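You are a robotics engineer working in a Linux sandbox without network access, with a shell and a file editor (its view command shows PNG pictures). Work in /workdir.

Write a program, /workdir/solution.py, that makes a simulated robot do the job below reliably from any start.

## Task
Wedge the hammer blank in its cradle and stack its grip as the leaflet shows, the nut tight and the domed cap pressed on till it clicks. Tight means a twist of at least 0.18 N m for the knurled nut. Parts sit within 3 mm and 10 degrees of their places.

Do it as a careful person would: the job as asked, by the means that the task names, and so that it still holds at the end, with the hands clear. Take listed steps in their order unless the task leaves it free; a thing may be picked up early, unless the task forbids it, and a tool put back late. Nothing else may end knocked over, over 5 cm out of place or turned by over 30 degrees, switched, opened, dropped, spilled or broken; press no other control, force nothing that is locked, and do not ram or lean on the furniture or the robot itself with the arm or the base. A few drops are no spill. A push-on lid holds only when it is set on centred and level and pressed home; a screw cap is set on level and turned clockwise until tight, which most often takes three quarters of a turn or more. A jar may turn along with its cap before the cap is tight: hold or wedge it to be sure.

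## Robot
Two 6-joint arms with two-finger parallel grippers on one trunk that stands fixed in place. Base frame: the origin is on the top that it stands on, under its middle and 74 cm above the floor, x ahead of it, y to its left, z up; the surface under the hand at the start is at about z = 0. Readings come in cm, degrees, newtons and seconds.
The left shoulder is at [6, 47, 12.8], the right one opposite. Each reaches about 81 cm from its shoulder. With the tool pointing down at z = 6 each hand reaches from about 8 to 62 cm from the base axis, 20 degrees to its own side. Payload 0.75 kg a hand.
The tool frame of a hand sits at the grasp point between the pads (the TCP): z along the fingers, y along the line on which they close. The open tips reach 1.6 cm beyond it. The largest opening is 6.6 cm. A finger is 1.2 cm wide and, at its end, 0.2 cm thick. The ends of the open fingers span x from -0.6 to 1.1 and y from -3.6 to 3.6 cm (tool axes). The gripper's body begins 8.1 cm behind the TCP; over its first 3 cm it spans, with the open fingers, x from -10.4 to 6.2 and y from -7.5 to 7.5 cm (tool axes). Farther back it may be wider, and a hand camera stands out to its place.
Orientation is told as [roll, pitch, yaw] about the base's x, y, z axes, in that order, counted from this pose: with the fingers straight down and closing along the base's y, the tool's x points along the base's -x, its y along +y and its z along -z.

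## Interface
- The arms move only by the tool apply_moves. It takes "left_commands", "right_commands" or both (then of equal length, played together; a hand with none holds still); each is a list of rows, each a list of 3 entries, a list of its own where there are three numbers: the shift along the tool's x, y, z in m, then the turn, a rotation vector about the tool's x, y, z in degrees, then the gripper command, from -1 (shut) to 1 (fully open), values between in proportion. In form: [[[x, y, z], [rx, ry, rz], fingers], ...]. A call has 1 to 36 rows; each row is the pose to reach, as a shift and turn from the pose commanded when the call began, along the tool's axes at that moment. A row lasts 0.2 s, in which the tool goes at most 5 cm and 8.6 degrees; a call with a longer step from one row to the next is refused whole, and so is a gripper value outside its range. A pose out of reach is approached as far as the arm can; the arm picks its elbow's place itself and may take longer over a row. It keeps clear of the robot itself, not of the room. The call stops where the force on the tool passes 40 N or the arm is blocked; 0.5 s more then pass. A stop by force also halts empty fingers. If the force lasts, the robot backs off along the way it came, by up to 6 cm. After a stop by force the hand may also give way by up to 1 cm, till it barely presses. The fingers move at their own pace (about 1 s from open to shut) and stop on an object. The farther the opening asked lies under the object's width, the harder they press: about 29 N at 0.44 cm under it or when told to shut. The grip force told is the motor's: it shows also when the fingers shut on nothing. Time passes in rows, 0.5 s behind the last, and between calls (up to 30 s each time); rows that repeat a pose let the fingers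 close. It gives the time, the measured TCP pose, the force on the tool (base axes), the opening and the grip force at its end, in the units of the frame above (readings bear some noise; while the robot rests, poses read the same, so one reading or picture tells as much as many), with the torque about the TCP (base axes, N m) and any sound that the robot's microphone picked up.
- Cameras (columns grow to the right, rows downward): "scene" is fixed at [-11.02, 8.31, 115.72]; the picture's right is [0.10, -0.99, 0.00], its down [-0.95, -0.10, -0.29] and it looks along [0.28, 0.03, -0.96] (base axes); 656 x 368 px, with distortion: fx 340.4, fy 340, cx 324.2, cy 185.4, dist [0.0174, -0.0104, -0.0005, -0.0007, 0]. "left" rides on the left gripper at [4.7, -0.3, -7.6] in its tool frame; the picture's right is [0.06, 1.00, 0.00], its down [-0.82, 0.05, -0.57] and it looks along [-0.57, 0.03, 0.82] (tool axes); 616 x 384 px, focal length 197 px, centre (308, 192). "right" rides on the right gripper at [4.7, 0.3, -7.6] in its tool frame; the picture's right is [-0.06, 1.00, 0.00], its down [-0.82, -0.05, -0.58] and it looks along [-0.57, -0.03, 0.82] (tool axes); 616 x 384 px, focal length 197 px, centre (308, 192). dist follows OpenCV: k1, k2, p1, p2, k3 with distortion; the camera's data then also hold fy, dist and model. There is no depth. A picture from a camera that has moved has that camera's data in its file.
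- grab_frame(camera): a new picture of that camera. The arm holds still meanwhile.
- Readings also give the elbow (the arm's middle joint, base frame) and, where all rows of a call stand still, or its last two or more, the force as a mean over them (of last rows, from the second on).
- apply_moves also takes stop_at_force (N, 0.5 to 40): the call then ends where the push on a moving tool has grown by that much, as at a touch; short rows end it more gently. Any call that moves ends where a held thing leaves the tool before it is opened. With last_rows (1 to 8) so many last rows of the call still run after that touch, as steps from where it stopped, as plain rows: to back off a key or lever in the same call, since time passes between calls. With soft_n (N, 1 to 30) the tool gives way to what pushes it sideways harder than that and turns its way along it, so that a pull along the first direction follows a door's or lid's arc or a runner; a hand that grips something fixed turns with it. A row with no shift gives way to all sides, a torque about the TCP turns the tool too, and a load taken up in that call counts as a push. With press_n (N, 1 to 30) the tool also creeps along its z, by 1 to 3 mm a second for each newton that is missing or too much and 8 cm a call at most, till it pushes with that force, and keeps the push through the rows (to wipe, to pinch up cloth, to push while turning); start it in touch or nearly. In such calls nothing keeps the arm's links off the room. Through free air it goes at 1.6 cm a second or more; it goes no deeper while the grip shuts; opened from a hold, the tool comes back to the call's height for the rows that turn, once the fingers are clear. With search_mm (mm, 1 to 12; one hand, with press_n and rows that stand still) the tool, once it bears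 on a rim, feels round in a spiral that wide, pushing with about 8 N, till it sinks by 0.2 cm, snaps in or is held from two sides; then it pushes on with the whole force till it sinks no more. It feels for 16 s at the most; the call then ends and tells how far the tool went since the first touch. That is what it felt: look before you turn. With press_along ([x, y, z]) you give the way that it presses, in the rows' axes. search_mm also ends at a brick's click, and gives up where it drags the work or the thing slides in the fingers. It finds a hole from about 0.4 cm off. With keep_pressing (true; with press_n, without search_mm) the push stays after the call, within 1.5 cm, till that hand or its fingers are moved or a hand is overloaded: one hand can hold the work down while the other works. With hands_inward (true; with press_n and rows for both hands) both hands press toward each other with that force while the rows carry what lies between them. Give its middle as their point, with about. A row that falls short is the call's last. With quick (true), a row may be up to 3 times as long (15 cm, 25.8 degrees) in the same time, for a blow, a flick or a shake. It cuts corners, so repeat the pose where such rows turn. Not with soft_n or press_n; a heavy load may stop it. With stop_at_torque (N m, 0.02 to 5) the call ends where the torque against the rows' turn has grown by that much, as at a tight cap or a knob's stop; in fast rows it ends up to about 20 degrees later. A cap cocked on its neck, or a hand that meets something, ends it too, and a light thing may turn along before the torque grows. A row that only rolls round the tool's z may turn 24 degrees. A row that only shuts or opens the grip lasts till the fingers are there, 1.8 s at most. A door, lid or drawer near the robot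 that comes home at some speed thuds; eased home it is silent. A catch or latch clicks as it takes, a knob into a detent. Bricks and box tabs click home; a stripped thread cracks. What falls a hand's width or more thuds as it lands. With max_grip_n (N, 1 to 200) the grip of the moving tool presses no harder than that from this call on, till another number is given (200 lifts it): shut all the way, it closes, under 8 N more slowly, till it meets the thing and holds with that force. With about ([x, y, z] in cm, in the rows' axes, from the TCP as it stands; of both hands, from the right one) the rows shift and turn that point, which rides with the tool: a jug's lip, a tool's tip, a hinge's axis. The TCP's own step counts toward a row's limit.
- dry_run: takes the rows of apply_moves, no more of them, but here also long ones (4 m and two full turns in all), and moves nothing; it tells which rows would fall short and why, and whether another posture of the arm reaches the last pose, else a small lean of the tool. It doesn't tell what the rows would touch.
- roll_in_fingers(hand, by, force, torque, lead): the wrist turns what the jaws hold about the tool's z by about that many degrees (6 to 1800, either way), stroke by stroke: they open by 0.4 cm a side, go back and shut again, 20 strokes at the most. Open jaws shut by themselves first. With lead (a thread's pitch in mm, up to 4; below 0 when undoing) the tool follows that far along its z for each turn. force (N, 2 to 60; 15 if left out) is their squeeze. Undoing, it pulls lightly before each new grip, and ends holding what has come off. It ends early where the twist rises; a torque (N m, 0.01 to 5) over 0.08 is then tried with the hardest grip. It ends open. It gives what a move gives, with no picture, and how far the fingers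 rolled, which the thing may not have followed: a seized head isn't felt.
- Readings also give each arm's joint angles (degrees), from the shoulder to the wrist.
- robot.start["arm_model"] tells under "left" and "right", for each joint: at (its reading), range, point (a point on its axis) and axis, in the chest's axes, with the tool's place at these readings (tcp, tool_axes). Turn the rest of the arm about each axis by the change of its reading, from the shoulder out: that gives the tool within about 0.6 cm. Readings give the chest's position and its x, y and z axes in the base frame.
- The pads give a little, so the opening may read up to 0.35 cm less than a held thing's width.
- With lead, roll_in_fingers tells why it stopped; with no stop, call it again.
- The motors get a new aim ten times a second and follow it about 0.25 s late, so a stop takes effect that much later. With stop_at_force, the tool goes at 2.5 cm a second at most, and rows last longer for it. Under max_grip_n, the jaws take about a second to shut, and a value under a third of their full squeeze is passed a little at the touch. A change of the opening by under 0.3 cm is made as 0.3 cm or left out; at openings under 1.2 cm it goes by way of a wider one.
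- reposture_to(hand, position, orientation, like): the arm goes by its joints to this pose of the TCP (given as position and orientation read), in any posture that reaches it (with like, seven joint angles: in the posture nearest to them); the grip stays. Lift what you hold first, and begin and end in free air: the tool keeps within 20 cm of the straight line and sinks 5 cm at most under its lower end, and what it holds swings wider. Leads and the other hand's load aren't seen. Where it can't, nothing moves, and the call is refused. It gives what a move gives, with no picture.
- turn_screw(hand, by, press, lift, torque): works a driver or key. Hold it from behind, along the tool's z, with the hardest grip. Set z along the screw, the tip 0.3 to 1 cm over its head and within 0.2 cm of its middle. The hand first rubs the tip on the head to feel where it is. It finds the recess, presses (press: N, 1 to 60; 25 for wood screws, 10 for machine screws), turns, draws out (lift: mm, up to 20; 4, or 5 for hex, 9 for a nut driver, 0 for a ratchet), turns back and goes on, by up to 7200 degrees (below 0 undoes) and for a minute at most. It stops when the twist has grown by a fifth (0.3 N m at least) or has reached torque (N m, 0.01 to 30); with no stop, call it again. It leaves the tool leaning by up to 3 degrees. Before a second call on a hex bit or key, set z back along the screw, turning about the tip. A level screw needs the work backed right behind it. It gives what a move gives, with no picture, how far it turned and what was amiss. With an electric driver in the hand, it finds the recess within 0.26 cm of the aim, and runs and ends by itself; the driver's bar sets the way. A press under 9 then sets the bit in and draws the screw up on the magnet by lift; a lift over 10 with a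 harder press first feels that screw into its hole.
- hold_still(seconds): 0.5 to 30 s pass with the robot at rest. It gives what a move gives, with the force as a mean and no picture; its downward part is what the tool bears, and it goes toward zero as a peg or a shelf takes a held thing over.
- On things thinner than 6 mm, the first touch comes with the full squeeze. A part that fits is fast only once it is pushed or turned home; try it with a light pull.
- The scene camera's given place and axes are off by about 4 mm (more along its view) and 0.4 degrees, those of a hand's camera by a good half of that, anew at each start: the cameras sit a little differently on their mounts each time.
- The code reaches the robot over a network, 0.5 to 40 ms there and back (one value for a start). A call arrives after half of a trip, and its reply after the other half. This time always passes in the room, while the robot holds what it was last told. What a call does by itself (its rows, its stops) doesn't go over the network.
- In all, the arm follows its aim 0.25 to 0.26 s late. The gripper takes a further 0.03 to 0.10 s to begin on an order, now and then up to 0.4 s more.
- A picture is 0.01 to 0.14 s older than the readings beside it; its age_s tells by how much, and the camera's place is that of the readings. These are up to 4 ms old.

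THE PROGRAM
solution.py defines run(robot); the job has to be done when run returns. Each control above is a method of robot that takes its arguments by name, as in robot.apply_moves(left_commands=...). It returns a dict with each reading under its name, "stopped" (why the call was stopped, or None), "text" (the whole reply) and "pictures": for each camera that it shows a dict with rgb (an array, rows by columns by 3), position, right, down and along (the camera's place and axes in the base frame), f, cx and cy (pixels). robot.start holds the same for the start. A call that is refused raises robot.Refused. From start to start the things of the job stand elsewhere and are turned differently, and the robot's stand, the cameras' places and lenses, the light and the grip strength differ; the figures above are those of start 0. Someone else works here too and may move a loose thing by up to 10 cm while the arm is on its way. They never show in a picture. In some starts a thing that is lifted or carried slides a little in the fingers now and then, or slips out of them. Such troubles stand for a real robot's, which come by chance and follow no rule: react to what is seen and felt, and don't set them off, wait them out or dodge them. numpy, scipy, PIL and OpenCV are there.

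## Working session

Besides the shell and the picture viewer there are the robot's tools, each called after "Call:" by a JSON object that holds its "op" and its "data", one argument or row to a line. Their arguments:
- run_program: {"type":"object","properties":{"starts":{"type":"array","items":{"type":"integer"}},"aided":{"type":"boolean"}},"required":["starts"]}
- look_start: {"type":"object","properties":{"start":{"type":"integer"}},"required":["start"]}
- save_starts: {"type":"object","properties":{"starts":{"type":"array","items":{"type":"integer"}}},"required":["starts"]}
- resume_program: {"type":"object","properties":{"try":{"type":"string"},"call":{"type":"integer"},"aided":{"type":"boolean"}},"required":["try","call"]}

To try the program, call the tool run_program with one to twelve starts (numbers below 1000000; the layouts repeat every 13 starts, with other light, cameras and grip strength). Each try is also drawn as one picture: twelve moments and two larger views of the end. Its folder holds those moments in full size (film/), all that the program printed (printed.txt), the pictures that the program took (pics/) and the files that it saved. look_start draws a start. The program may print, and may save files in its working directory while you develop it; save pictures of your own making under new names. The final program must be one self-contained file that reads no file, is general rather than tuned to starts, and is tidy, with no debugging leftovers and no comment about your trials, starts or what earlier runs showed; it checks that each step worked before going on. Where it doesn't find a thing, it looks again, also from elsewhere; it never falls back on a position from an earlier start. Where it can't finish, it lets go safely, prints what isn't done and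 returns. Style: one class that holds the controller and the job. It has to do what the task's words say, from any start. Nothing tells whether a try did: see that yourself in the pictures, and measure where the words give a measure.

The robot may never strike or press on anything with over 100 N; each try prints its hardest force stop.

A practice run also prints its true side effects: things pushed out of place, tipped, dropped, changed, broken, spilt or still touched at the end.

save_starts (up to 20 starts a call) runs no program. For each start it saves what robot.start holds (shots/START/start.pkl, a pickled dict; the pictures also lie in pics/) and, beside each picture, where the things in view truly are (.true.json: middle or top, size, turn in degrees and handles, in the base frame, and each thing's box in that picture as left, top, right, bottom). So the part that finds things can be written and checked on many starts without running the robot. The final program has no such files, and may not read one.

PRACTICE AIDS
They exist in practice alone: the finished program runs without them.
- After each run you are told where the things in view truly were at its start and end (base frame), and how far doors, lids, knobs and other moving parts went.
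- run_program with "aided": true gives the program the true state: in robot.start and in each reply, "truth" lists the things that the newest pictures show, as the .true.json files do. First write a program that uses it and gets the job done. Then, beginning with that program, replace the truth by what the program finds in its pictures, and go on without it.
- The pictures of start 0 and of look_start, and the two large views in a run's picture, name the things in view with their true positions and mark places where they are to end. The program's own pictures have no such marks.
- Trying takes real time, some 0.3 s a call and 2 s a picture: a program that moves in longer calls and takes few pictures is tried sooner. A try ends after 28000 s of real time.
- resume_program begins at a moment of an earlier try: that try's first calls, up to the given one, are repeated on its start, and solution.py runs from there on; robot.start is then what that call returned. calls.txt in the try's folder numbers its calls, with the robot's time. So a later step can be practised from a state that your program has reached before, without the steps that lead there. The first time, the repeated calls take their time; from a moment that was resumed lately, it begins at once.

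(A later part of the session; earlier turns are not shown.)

```bash
cd /workdir && wc -l dev/src/*.py && cat dev/src/a_geometry.py dev/src/b_pictures.py
```

```text
  428 dev/src/a_geometry.py
  133 dev/src/b_pictures.py
  279 dev/src/c_filter.py
  243 dev/src/d_finding.py
  252 dev/src/e_motion.py
  131 dev/src/f_plan.py
  110 dev/src/g_handle.py
  294 dev/src/h_job.py
 1870 total
"""Wedge the hammer blank in its cradle, stack its grip, tighten the nut and press the cap on.

Lengths are in cm and angles in radians unless said otherwise; poses are 4 x 4 matrices.
Every picture refines one Kalman filter that holds the errors of both arms and the poses of the things.
"""
import re
from collections import Counter
from functools import cache
from itertools import product
from types import SimpleNamespace

import cv2
import numpy as np
from scipy.optimize import linear_sum_assignment
from scipy.sparse.csgraph import dijkstra
from scipy.spatial.transform import Rotation

DEG = np.pi / 180
HANDS = ("left", "right")
SIDE = {"left": 1, "right": -1}


# ---------------------------------------------------------------- poses

def pose(place=(0, 0, 0), turn=None, yaw=0.0):
    T = np.eye(4)
    T[:3, :3] = about_z(yaw) if turn is None else turn
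    T[:3, 3] = place
    return T


def about_z(angle):
    c, s, o = np.cos(angle), np.sin(angle), np.zeros(np.shape(angle))
    return np.stack([c, -s, o, s, c, o, o, o, o + 1], -1).reshape(o.shape + (3, 3))


def about_y(angle):
    c, s, o = np.cos(angle), np.sin(angle), np.zeros(np.shape(angle))
    return np.stack([c, o, s, o, o + 1, o, -s, o, c], -1).reshape(o.shape + (3, 3))


def inverse(T):
    return pose(-T[:3, :3].T @ T[:3, 3], T[:3, :3].T)


def apply(T, points):
    """Points carried by a pose, or by each of a stack of poses."""
    return np.asarray(points) @ np.swapaxes(T[..., :3, :3], -1, -2) + (T[:3, 3] if T.ndim == 2 else T[:, None, :3, 3])


def nudge(x):
    """The pose of a shift and a rotation vector."""
    return pose(x[:3], cv2.Rodrigues(np.array(x[3:], float))[0])


def offset(A, B):
    """The shift and rotation vector that lead from pose A to pose B, in the axes of A."""
    T = inverse(A) @ B
    return np.r_[T[:3, 3], Rotation.from_matrix(T[:3, :3]).as_rotvec()]


def carried_over(T):
    """The matrix that turns a small nudge of a frame into that of a pose which rides with it."""
    back = T[:3, :3].T
    return np.block([[back, back @ np.cross(T[:3, 3], np.eye(3))], [np.zeros((3, 3)), back]])


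def shifted(T, shift):
    return pose(T[:3, 3] + shift, T[:3, :3])


def raised(T, height):
    return shifted(T, (0, 0, height))


def backed(T, distance):
    """A tool pose drawn back along its fingers."""
    return T @ pose((0, 0, -distance))


def between(A, B, share):
    step = offset(A, B)
    return A @ nudge(step * share)


def heading(T):
    return np.arctan2(T[1, 0], T[0, 0])


def aim(place, yaw, tilt=0.0):
    """A tool pose: fingers down and tilted toward yaw, the camera behind them (degrees)."""
    return pose(place, about_z(yaw * DEG) @ about_y(np.pi - tilt * DEG))


# ---------------------------------------------------------------- arms

SHOULDER = {hand: np.array([6, 47 * SIDE[hand], 12.8]) for hand in HANDS}
UPPER_ARM, ELBOW_CRANK, FOREARM, WRIST_TO_TCP = 30.0, 5.95, 30.0, 20.0
LOWEST, HIGHEST = np.array([[-150, -70, 24, -160, 12, -168], [150, 66, 159, 160, 120, 168]]) * DEG
SAG = np.array([0, -0.63, -0.55, 0, 0, 0]) * DEG                    # how far a joint's aim leads it at rest,
PLAY = np.array([0.32, 0.37, 0.55, 0.19, 0.18, 0.41]) * DEG         # and how much farther before it moves


def joint_slack(joints):
    """How far each joint is from the nearer end of its range."""
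    return np.minimum(joints - LOWEST, HIGHEST - joints)


def forward(hand, joints):
    """Tool pose and the corners of the arm (crank, elbow, wrist) for one posture or a stack of them."""
    q = np.moveaxis(np.asarray(joints), -1, 0)
    R = about_z(q[0]) @ about_y(q[1])
    crank = SHOULDER[hand] + UPPER_ARM * R[..., 2]
    elbow = crank + ELBOW_CRANK * R[..., 0]
    R = R @ about_y(q[2])
    wrist = elbow + FOREARM * R[..., 2]
    R = R @ about_z(q[3]) @ about_y(q[4]) @ about_z(q[5])
    T = np.zeros(R.shape[:-2] + (4, 4))
    T[..., :3, :3], T[..., :3, 3], T[..., 3, 3] = R, wrist + WRIST_TO_TCP * R[..., 2], 1
    return T, (crank, elbow, wrist)


def backward(hand, T):
    """The elbow-up posture that reaches a tool pose; a pose out of reach gives a straight elbow."""
    x, y, z = T[:3, 3] - WRIST_TO_TCP * T[:3, 2] - SHOULDER[hand]
    upper, crank = np.hypot(UPPER_ARM, ELBOW_CRANK), np.arctan2(ELBOW_CRANK, UPPER_ARM)
    bend = np.arccos(np.clip((x * x + y * y + z * z - upper ** 2 - FOREARM ** 2) / (2 * upper * FOREARM), -1, 1))
    waist = np.arctan2(y, x)
    shoulder = np.arctan2(np.hypot(x, y), z) - np.arctan2(FOREARM * np.sin(bend), upper + FOREARM * np.cos(bend)) - crank
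    M = (about_z(waist) @ about_y(shoulder + bend + crank)).T @ T[:3, :3]
    return np.array([waist, shoulder, bend + crank, np.arctan2(M[1, 2], M[0, 2]),
                     np.arccos(np.clip(M[2, 2], -1, 1)), np.arctan2(M[2, 1], -M[2, 0])])


# ---------------------------------------------------------------- shapes

def box(x0, x1, y0, y1, z):
    return np.array([[x1, y0, z], [x1, y1, z], [x0, y1, z], [x0, y0, z]], float)


def rectangle(length, width, z):
    return box(-length / 2, length / 2, -width / 2, width / 2, z)


def bevelled(length, width, bevel, z):
    a, b = length / 2, width / 2
    half = np.array([[a, bevel - b], [a, b - bevel], [a - bevel, b], [bevel - a, b]])
    return np.c_[np.r_[half, -half], np.full(8, z)]


def oval(length, width, z, corners=32):
    t = np.arange(corners) * 2 * np.pi / corners
    return np.c_[length / 2 * np.cos(t), width / 2 * np.sin(t), np.full(corners, z)]


def solid(low, high, smooth=False, hide=""):
    """The convex body between two outlines.

    An edge is its two ends, the normals of its two faces, and whether it shows only as a silhouette;
    hide names the edges that never show: those of the low or the high outline, or the side ones.
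    """
    low2, high2 = np.roll(low, -1, 0), np.roll(high, -1, 0)
    end = np.cross(low[1] - low[0], low[2] - low[1])
    normals = np.r_[np.cross(low2 + high2 - low - high, high + high2 - low - low2), [end, end]]
    on_face, corners = np.r_[low, low[:1], high[:1]], np.r_[low, high]
    normals *= (np.sign(((on_face - corners.mean(0)) * normals).sum(1)) / np.linalg.norm(normals, axis=1))[:, None]
    sides, zero = normals[:-2], np.zeros((len(low), 1))
    edges = {"low": np.c_[low, low2, sides, zero + normals[-2], zero],
             "high": np.c_[high, high2, sides, zero + normals[-1], zero],
             "side": np.c_[low, high, sides, np.roll(sides, 1, 0), zero + smooth]}
    return SimpleNamespace(normals=normals, depths=(normals * on_face).sum(1), corners=corners,
                           frame=np.concatenate(list(edges.values())),
                           edges=[rows for name, rows in edges.items() if name not in hide])


def along_edges(edges, counts):
    """Evenly spread points on edges, and the direction of the edge at each."""
    index = np.repeat(np.arange(len(edges)), counts)
    share = (np.arange(len(index)) - np.repeat(np.cumsum(counts) - counts, counts) + 0.5) / counts[index]
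    step = edges[index, 3:6] - edges[index, :3]
    return edges[index, :3] + step * share[:, None], step


def shape(*solids, lines=(), spacing=0.6):
    """A thing made of convex bodies, with lines on its level faces and a cloud of points for clearance checks."""
    edges = [rows for part in solids for rows in part.edges]
    edges += [np.c_[line[:-1], line[1:], np.tile([0, 0, 1, 0, 0, 1, 0], (len(line) - 1, 1))] for line in lines]
    frame = np.concatenate([part.frame for part in solids])
    counts = np.floor(np.linalg.norm(frame[:, 3:6] - frame[:, :3], axis=1) / spacing).astype(int)
    corners = np.concatenate([part.corners for part in solids])
    cloud = np.r_[corners, along_edges(frame, counts)[0]]
    cloud = cloud[np.sort(np.unique(np.round(cloud / spacing * 1.3), axis=0, return_index=True)[1])]
    middle = (corners.min(0) + corners.max(0)) / 2
    return SimpleNamespace(solids=solids, edges=np.concatenate(edges), corners=corners, cloud=cloud, middle=middle,
                           size=np.ptp(corners, axis=0), radius=np.linalg.norm(corners - middle, axis=1).max())


def loop(outline):
    return np.r_[outline, outline[:1]]


def disc(kind, z=0.0, hide=""):
    length, width, height = RINGS[kind]
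    return solid(oval(length, width, z), oval(length, width, z + height), True, hide)


def ring(kind):
    height = RINGS[kind][2]
    return shape(disc(kind), lines=[loop(oval(0.72, 0.72, height, 16) if kind == "nut" else rectangle(1.2, 0.7, height))])


def stack_height(stack):
    """The height on the blank of the top of a stack of rings."""
    return SHOULDER_Z + sum(RINGS[kind][2] for kind in stack)


def head_section(x, side):
    return bevelled(side, side, 0.4, x)[:, ::-1] + (0, 0, 1.3)


def card(width):
    """A standing card, with its origin in the middle of its front foot and x toward its back."""
    return shape(solid(box(0, 19.3, -width / 2, width / 2, 0), box(9.5, 9.8, -width / 2, width / 2, 26.5)), spacing=1.2)


def cradle():
    """The bolted block, with its origin under the pocket and y toward the wedge's notch."""
    top = RIM_Z
    pocket = [(4.33, -1.38), (4.33, 1.38), (1.88, 1.38), (1.88, 2.95), (-1.88, 2.95), (-1.88, 1.38), (-4.33, 1.38), (-4.33, -1.38)]
    tab = np.array([[6.18, -1.22, 0.1], [8.43, -1.22, 0.1], [8.43, 1.22, 0.1], [6.18, 1.22, 0.1]])
    strap = solid(rectangle(16.86, 2.44, 0), rectangle(16.86, 2.44, 0.1), hide="low high side")
    return shape(solid(box(-6.18, 6.18, -2.97, 4.58, 0), box(-6.18, 6.18, -2.97, 4.58, top)), strap,
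                 lines=[loop(np.c_[pocket, np.full(8, top)]), tab, tab * [-1, 1, 1]])


def blank(stack=()):
    """The blank as it stands on its head, with some rings on its tang."""
    rings = [disc(kind, stack_height(stack[:k]), "low" * (k > 0) + "high" * (kind in stack[k + 1:k + 2])) for k, kind in enumerate(stack)]
    return shape(solid(head_section(-4, 2.6), head_section(4, 2.6), hide="low high"), *rings,
                 *(solid(head_section(4 * end, 2.6), head_section(4.25 * end, 2.2), hide="low") for end in (-1, 1)),
                 solid(rectangle(2.15, 1.38, 2.6), rectangle(1.68, 1.25, 4.05), hide="high"),
                 solid(rectangle(1.68, 1.25, 4.05), rectangle(2.0, 1.25, SHOULDER_Z), hide="low"),
                 solid(bevelled(1.1, 0.6, 0.1, SHOULDER_Z), bevelled(1.1, 0.6, 0.1, TANG_Z), True, hide="high"),
                 solid(bevelled(1.1, 0.6, 0.1, TANG_Z), bevelled(0.6, 0.6, 0.15, TANG_Z + 0.5), True, hide="low high"),
                 solid(oval(0.6, 0.6, TANG_Z + 0.5, 12), oval(0.6, 0.6, STUD_Z - 0.2, 12), True, hide="low high"),
                 solid(oval(0.6, 0.6, STUD_Z - 0.2, 12), oval(0.4, 0.4, STUD_Z, 12), True, hide="low"))


FLOOR_Z, RIM_Z, NOTCH_Y = 0.8, 2.77, 2.12            # in the cradle: the pocket's floor and rim, the middle of the wedge
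SHOULDER_Z, TANG_Z, STUD_Z = 5.5, 15.8, 18.85        # on the blank: the grip's seat, the flat tang's end, the stud's tip
RINGS = {"guard": (4.0, 3.0, 0.8), "horn": (3.2, 2.6, 1.0), "fiber": (3.2, 2.6, 0.8), "leather": (3.45, 2.73, 1.1),
         "bone": (3.6, 2.95, 1.2), "pommel": (4.0, 3.2, 1.0), "nut": (2.64, 2.64, 1.2)}
SHAPES = {
    "cradle": cradle(),
    "blank": blank(),
    "leaflet": card(42),
    "chart": card(20),
    "wedge": shape(solid(rectangle(3.6, 1.4, 0.3), rectangle(3.6, 1.6, 4.6), hide="low"),
                   solid(rectangle(3.3, 1.1, 0), rectangle(3.6, 1.4, 0.3), hide="high side")),
    "wedge ends": shape(solid(rectangle(3.3, 1.1, 0), rectangle(3.5, 1.3, 0.2), True, hide="low high"),
                        solid(rectangle(3.6, 1.6, 4.35), rectangle(3.6, 1.6, 4.55), True, hide="low high")),
    **{kind: ring(kind) for kind in RINGS},
    "cap": shape(solid(oval(1.6, 1.6, 0, 20), oval(1.6, 1.6, 1.0, 20), True, hide="high"),
                 solid(oval(1.6, 1.6, 1.0, 20), oval(0.68, 0.68, 1.6, 20), True, hide="low")),
}
GRIP = ("guard", "horn", "fiber", "leather", "leather", "bone", "leather", "leather", "fiber", "horn", "pommel")
SMALL_PARTS = ("wedge", *GRIP, "nut", "cap")
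KINDS = tuple(dict.fromkeys(SMALL_PARTS))
ROUND = ("nut", "cap")
CARDS = ("leaflet", "chart")

# The robot's own fixed parts: the camera post between the arms and the foot of each arm.
STAND = [solid(oval(10.6, 10.6, 0, 12), oval(10.6, 10.6, 6.3, 12)), solid(oval(6.8, 6.8, 6.3, 12), oval(6.8, 6.8, 10.8, 12)),
         solid(oval(4.8, 4.8, 10, 8) - (0.5, 0, 0), oval(4.8, 4.8, 30, 8) - (6.9, 0, 0)),
         *(solid(oval(20.4, 20.4, 0, 12) + (*place[:2], 0), oval(20.4, 20.4, 2.5, 12) + (*place[:2], 0)) for place in SHOULDER.values())]

OPEN = 6.6
PAD = np.array([0.3, 0, 1.1])           # the middle of the pads' last centimetre, in the tool frame


def fingers(opening):
    """The two fingers in the tool frame."""
    def section(side, x0, x1, y0, y1, z):
        return box(x0, x1, *sorted(side * (opening / 2 + np.array([y0, y1]))), z)
    parts = []
    for side in (-1, 1):
        parts += [solid(section(side, -0.15, 0.85, 0, 0.23, 1.6), section(side, -2.7, 2.3, 0.4, 2.9, -5.6)),
                  solid(section(side, 1.0, 2.5, 0.4, 2.3, -4.2), section(side, -2.2, 3.1, 0.4, 2.7, -5.1)),
                  solid(section(side, -2.5, 3.1, 0.4, 2.7, -5.1), section(side, -2.5, 3.1, 0.4, 2.7, -8.1))]
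    return parts


def open_jaws():
    """The straight edges that a hand's camera sees of its open fingers, in the tool frame."""
    ends = np.array([[(-0.33, 0.04, 1.03), (-2.62, 0.68, -5.25)], [(0.83, 0.23, 1.56), (1.85, 2.43, -3.53)],
                     [(-0.06, 0.75, -5.59), (-1.57, 0.73, -5.6)], [(0, 0, 1.6), (0.75, 0, 1.6)]]) + (0, OPEN / 2, 0)
    edges = np.c_[np.r_[ends, ends * (1, -1, 1)].reshape(8, 6), np.tile([0, 0, -1, 0, 0, -1, 0], (8, 1))]
    return SimpleNamespace(solids=(), edges=edges, middle=np.zeros(3), size=np.full(3, 12.0), radius=0)


def block(x0, x1, half, z0, z1):
    return solid(box(x0, x1, -half, half, z0), box(x0, x1, -half, half, z1))


# The gripper behind its fingers: the rail, the housing, the camera and the motor.
BODY = shape(block(-2.5, 3.1, 7.5, -8.1, -11), block(-10.4, 0, 2.3, -8.5, -12.5), block(0, 6.2, 1.5, -7.4, -10.5),
             block(-3.5, 3.5, 3.5, -10.5, -17), spacing=1.3)
FINGER = shape(*fingers(0)[3:], spacing=0.7)
SHAPES["jaws"] = open_jaws()


def depth_in(parts, points):
    """How far points lie outside the nearest of some convex bodies; below zero inside."""
    return np.min([(points @ part.normals.T - part.depths).max(-1) for part in parts], axis=0)


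def from_post(points):
    """How far points lie from the camera post."""
    x, y, z = np.moveaxis(points, -1, 0)
    return np.min([np.maximum(np.hypot(x, y) - 5.1, z - 6.3), np.maximum(np.hypot(x, y) - 3.1, z - 10.5),
                   np.hypot(x + 0.5 + np.clip(z - 10, 0, 40) * 0.32, y) - 2.2], axis=0)


def from_own_arm(hand, postures, points):
    """How far points that ride with the tool lie from what the robot keeps them off by its readings: post, base and upper arm."""
    T, (crank, _, _) = forward(hand, postures)
    points = apply(T, points)
    around, upper = points - SHOULDER[hand], (crank - SHOULDER[hand])[:, None] / UPPER_ARM
    radius, z = np.hypot(around[..., 0], around[..., 1]), points[..., 2]
    along = np.clip((around * upper).sum(2, keepdims=True), 0, UPPER_ARM)
    return np.min([from_post(points), np.maximum(radius - 11.6, abs(z - 6) - 3), np.maximum(radius - 6.5, z - 16),
                   np.linalg.norm(around - along * upper, axis=2) - 4.8], axis=0)


def hidden(parts, eye, points, grow=-0.03):
    """Whether convex bodies stand between an eye and each of the points."""
    out = np.zeros(len(points), bool)
    for part in parts:
        near = points @ part.normals.T - part.depths - grow
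        far = eye @ part.normals.T - part.depths - grow
        cross = near / np.where(near == far, 1e-9, near - far)
        enters = np.where((near > 0) & (far <= 0), cross, 0).max(1)
        leaves = np.where((near <= 0) & (far > 0), cross, 1).min(1)
        out |= (enters < leaves) & ~((near > 0) & (far > 0)).any(1)
    return out


# ---------------------------------------------------------------- grasps

DROP_Z = STUD_Z - 7.8                   # as low as the gripper's body lets it bring a ring; it slides the rest
THREAD, PITCH = 0.6, 0.1                # how far the nut runs on its thread, and how far in a turn
STROKE = 155                            # how far the wrist rolls to either side, in degrees
DRAG = 7                                # how far a part is drawn out of a tight corner
PEEK = np.array([1.8, 0, 0])            # how far beyond the stud a thing waits, so that the camera sees both


def release(kind):
    """How much wider than a thing the fingers open to let it go; there is little room beside the wedge."""
    return 0.4 if kind == "wedge" else 0.7


def flipped(kind, T):
    """A part's pose turned end for end."""
    return T @ pose((0, 0, SHAPES[kind].size[2]), about_y(np.pi))


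def same_poses(kind, T):
    """The poses that cannot be told from this one."""
    poses = [T @ pose(yaw=yaw * DEG) for yaw in range(0, 360, 15 if kind in ROUND else 180)]
    if kind in RINGS and abs(T[2, 2]) < 0.7:
        poses += [flipped(kind, same) for same in poses]
    return poses


def falls(kind):
    """The poses in which a part may come to rest at the origin after a fall: on a side, or propped on another part."""
    sides = {"wedge": ((88.7, 0), (0, 90)), "blank": ((92, 0),)}.get(kind, ((90, 0),))
    centre = (0, 0, 1.3) if kind == "blank" else SHAPES[kind].middle
    poses = [nudge(np.r_[0, 0, 0, side, 0] * DEG) for side in sides]
    poses = [shifted(T, -np.r_[apply(T, centre)[:2], apply(T, SHAPES[kind].corners)[:, 2].min()]) for T in poses]
    return poses + [pose((0, 0, 0.8))] * (kind in RINGS)


def upright(T):
    """Whether a pose stands on the bench the right way up."""
    return T[2, 2] > 0.999 and abs(T[2, 3]) < 0.1


@cache
def grasps(kind, loose=False):
    """Ways to hold a thing, as tool poses in its frame; loose ones will do only to set it down elsewhere."""
    size, ways = SHAPES[kind].size, []

    def add(x, z, yaw, tilt, width, strain, rise):
        ways.append(SimpleNamespace(pose=aim((x, 0, z), yaw, tilt) @ pose(-PAD * (kind != "nut", 1, 1)), width=width,
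                                    opening=width + 1.6, release=width + release(kind), strain=strain, rise=rise))

    if kind == "blank":
        for tilt in (-15, 0, 15, 30):
            add(0, 13.8, 0, tilt, 0.58, abs(tilt) / 40, 6.5)
        for tilt in (-60, -55, -50) * loose:
            add(0, 4.1, 90, tilt, 1.8, 1.5, 4)
    elif kind == "wedge":
        for tilt in (-55, -50, -45, -40, -30, -15, 0, 15, 30, 40, 45, 50, 55, 60):
            add(0, 3.7, 90, tilt, 3.6, abs(tilt) / 150, 4)
            for x in (0, 1.2, 1.5):
                add(-x * np.sign(tilt), 3.7, 0, tilt, 1.56, 0.6 + abs(tilt) / 150 + x / 10, 4)
    else:
        tilts = (-45, -35, -25, -12, 0, 12, 25, 35, 45, 55) if loose else {"nut": (0,), "cap": (0, 10, 20)}.get(kind, (-20, -10, 0, 10, 20, 30))
        for tilt, yaw in product(tilts, range(-75, 91, 15) if loose and kind not in ROUND else (0,)):
            z = 0.15 + 0.5 * np.cos(tilt * DEG) + 0.5 * abs(np.sin(tilt * DEG))
            width = np.hypot(size[0] * np.sin(yaw * DEG), size[1] * np.cos(yaw * DEG))
            add(0, z, yaw, tilt, width, abs(tilt - (0 if kind in ROUND else 12)) / 50 + min(abs(yaw), 120 - abs(yaw)) / 100, 3.5)
    return ways


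def hooks(ring):
    """Ways to set a corner of the shut fingertips on top of a ring's middle, as tool poses in its frame."""
    ways, (_, width, height) = [], ring.model.size
    top = apply(ring.pose, ring.model.middle) + (0, 0, min(width, height / max(abs(ring.pose[2, 2]), 0.1)) / 2)
    for yaw, tilt, roll in product(range(0, 360, 15), (15, 30, 45), range(0, 360, 45)):
        T = aim((0, 0, 0), yaw, tilt) @ pose(yaw=roll * DEG)
        tip = apply(T, box(-0.15, 0.85, -0.2, 0.2, 1.6))
        lowest = tip[tip[:, 2] < tip[:, 2].min() + 0.01].mean(0)
        ways.append(SimpleNamespace(pose=inverse(ring.pose) @ shifted(T, top - lowest), opening=0, strain=abs(tilt - 25) / 50, rise=3.5))
    return ways


# ---------------------------------------------------------------- pictures

CELL, MAP_CORNER, MAP_SHAPE = 0.15, np.array([-12.0, -60.0]), (400, 800)     # the bench seen from above: rows x, columns y
MAP_X, MAP_Y = np.indices(MAP_SHAPE, np.float32) * CELL + MAP_CORNER.astype(np.float32)[:, None, None]
ON_BENCH = (MAP_X > -6.5) & (MAP_X < 47) & (abs(MAP_Y) < np.where(MAP_X > 14, 55, np.where(MAP_X > -2, 44, 40)))

# The tones of each part against those of the bare bench, and the tones that glare gives to any part.
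TONES = {"wedge": (0.73, 0.38, 0.25), "guard": (1.0, 0.9, 0.2), "horn": (0.25, 0, -0.55), "fiber": (1.38, 0.04, -0.25),
         "leather": (0.96, 0.43, -0.07), "bone": (0.38, 0.1, 0.8), "pommel": (0.3, 0, 0.55), "nut": (1.0, 0.9, 0.2), "cap": (0.23, 0, 0)}
GLARE = np.array([0.12, -0.05, 0.25])
LEAST_MERIT = 4.0                       # of edges and tones together, for a spot to count as a part


def project(lens, points):
    return points[..., :2] / np.maximum(points[..., 2:], 0.3) * lens[0] + lens[1:]


def pixels(image, where):
    """The image's values at an array of (column, row) places."""
    where = where.astype(np.float32)
    return cv2.remap(image, where[..., 0], where[..., 1], cv2.INTER_LINEAR, borderMode=cv2.BORDER_REPLICATE)


def outline_points(model, seen, lens, step=3.0):
    """Points on the edges of a model that a camera sees, every few pixels, and the edges' directions."""
    eye, edges = inverse(seen)[:3, 3], model.edges
    first, second = (((eye - edges[:, :3]) * edges[:, k:k + 3]).sum(1) for k in (6, 9))
    shows = np.where(edges[:, 12] > 0, first * second < 0, (first > 0) | (second > 0))
    length = np.linalg.norm(project(lens, apply(seen, edges[:, :3])) - project(lens, apply(seen, edges[:, 3:6])), axis=1)
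    points, directions = along_edges(edges, np.where(shows, np.clip(np.round(length / step), 1, 60), 0).astype(int))
    free = ~hidden(model.solids, eye, points) & (apply(seen, points)[:, 2] > 2)
    return points[free], directions[free]


def edge_lines(seen, lens, points, directions):
    """Where edge points lie in the picture, their normals, and how a nudge of the model moves them along these."""
    inside = apply(seen, points)
    where = project(lens, inside)
    tangent = project(lens, inside + 1e-3 * directions @ seen[:3, :3].T) - where
    normal = tangent[:, ::-1] * [1, -1] / (np.linalg.norm(tangent, axis=1, keepdims=True) + 1e-12)
    slope = np.c_[normal, -(normal * inside[:, :2]).sum(1) / inside[:, 2]] * lens[0] / inside[:, 2:] @ seen[:3, :3]
    return where, normal, np.c_[slope, np.cross(points, slope)]


def edge_profiles(view, where, normal, reach):
    """Edge strength along each normal at half-pixel steps; 1 stands for a plain edge."""
    steps = np.arange(-reach - 1, reach + 1.01, 0.5)
    line = where[:, None] + normal[:, None] * steps[:, None]
    tangent = (normal[:, ::-1] * [1, -1])[:, None]
    colour = sum(pixels(view.image, line + k * tangent) for k in (-1.2, 0, 1.2)) / 3
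    light = np.linalg.norm(colour[:, 1:-1], axis=2).mean(1, keepdims=True)
    plain = 0.5 + 1.5 * view.grain + 0.02 * np.maximum(light - 1.4 * view.black, 0)
    return steps[1:-1], np.linalg.norm(colour[:, 2:] - colour[:, :-2], axis=2) / plain


def nearest_edges(view, where, normal, reach):
    """The distance to the likeliest edge along each normal, and its strength."""
    steps, strength = edge_profiles(view, where, normal, reach)
    peak = (strength[:, 1:-1] >= strength[:, :-2]) & (strength[:, 1:-1] > strength[:, 2:])
    merit = np.sqrt(strength[:, 1:-1]) * peak * np.exp(-0.5 * (steps[1:-1] / (0.8 * reach)) ** 2)
    k, i = merit.argmax(1) + 1, np.arange(len(where))
    a, b, c = strength[i, k - 1], strength[i, k], strength[i, k + 1]
    found = merit.max(1) > 0
    return found * (steps[k] + 0.25 * (a - c) / np.minimum(a - 2 * b + c, -1e-6)), found * b


def agreement(gap, strength):
    """The share of edge points that lie on a plain edge."""
    return (np.clip(strength - 0.4, 0, 1) * np.exp(-0.5 * (gap / 0.7) ** 2)).sum() / max(len(gap), 1)


def ends_agreement(view, seen):
    """How well the wedge's chamfered foot and square top suit the picture."""
    where, normal, _ = edge_lines(seen, view.lens, *outline_points(SHAPES["wedge ends"], seen, view.lens, 0.7))
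    return agreement(*nearest_edges(view, where, normal, 3)) if len(where) else 0


def grain(image):
    """The usual step in colour from one pixel to the next."""
    return np.median(np.linalg.norm(np.diff(cv2.blur(image, (1, 3)), axis=1), axis=2))


def tones(view, where):
    """Red against cyan, green against blue and lightness, on log scales: shadows change only the last."""
    r, g, b = np.moveaxis(np.log(np.maximum(pixels(view.image, where) - 0.8 * view.black + 5, 4)), 2, 0)
    return np.dstack([r - (g + b) / 2, g - b, (r + g + b) / 3])


def tone_merit(kind, tone):
    """How well a tone suits a kind of part, under any amount of glare: 0 at best."""
    glare = np.linspace(0, 1, 11)
    miss = (tone - TONES[kind] - np.outer(glare, GLARE - TONES[kind])) / (0.12, 0.08, 0.22)
    return -1.3 * np.log1p(((miss ** 2).sum(1) + glare * (1 if kind in ("guard", "nut", "bone", "pommel") else 8 * glare)).min())


def spottiness(marks, size):
    """How much a map bulges in its flattest direction, at some size; edges and lines give nothing."""
    scale = size / CELL
    smooth = cv2.GaussianBlur(marks.astype(np.float32), (0, 0), scale)
    xx, yy, xy = (cv2.Sobel(smooth, -1, a, b) / 4 * scale ** 2 for a, b in ((2, 0), (0, 2), (1, 1)))
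    return -(xx + yy) / 2 - np.hypot((xx - yy) / 2, xy) - 0.5 * scale * np.hypot(*np.gradient(smooth))


def level(T):
    """The nearest pose that stands upright on the bench."""
    return pose((*T[:2, 3], 0), yaw=heading(T))


def best_of(guesses):
    """Of some guesses that begin with their merit, the one with the highest."""
    return max(guesses, key=lambda guess: guess[0])


def best_rectangle(inside, outside, length, width, allowed, yaws, back=np.inf):
    """How well and at which pose a rectangle best covers one map, with a rim on another that runs so far back."""
    shrink, rim = 2, 1.2
    inside, outside, allowed = (cv2.resize(m.astype(np.float32), None, fx=1 / shrink, fy=1 / shrink,
                                           interpolation=cv2.INTER_AREA) for m in (inside, outside, allowed))
    half = int(np.hypot(length / 2 + rim, width / 2 + rim) / CELL / shrink) + 1
    x, y = np.mgrid[-half:half + 1, -half:half + 1] * CELL * shrink
    best = (-np.inf, None)
    for yaw in yaws:
        along = x * np.cos(yaw) + y * np.sin(yaw)
        out = np.maximum(abs(along) - length / 2, abs(y * np.cos(yaw) - x * np.sin(yaw)) - width / 2)
        merit = sum(cv2.filter2D(image, -1, (kernel / kernel.sum()).astype(np.float32), borderType=cv2.BORDER_CONSTANT)
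                    for image, kernel in ((inside, out < 0), (outside, (out > 0.2) & (out < rim) & (along < back)))) / 2
        merit[allowed < 0.5] = -1
        cell = np.unravel_index(merit.argmax(), merit.shape)
        if merit[cell] > best[0]:
            best = (float(merit[cell]), pose((*(MAP_CORNER + (np.array(cell) * shrink + (shrink - 1) / 2) * CELL), 0), yaw=yaw))
    return best
```

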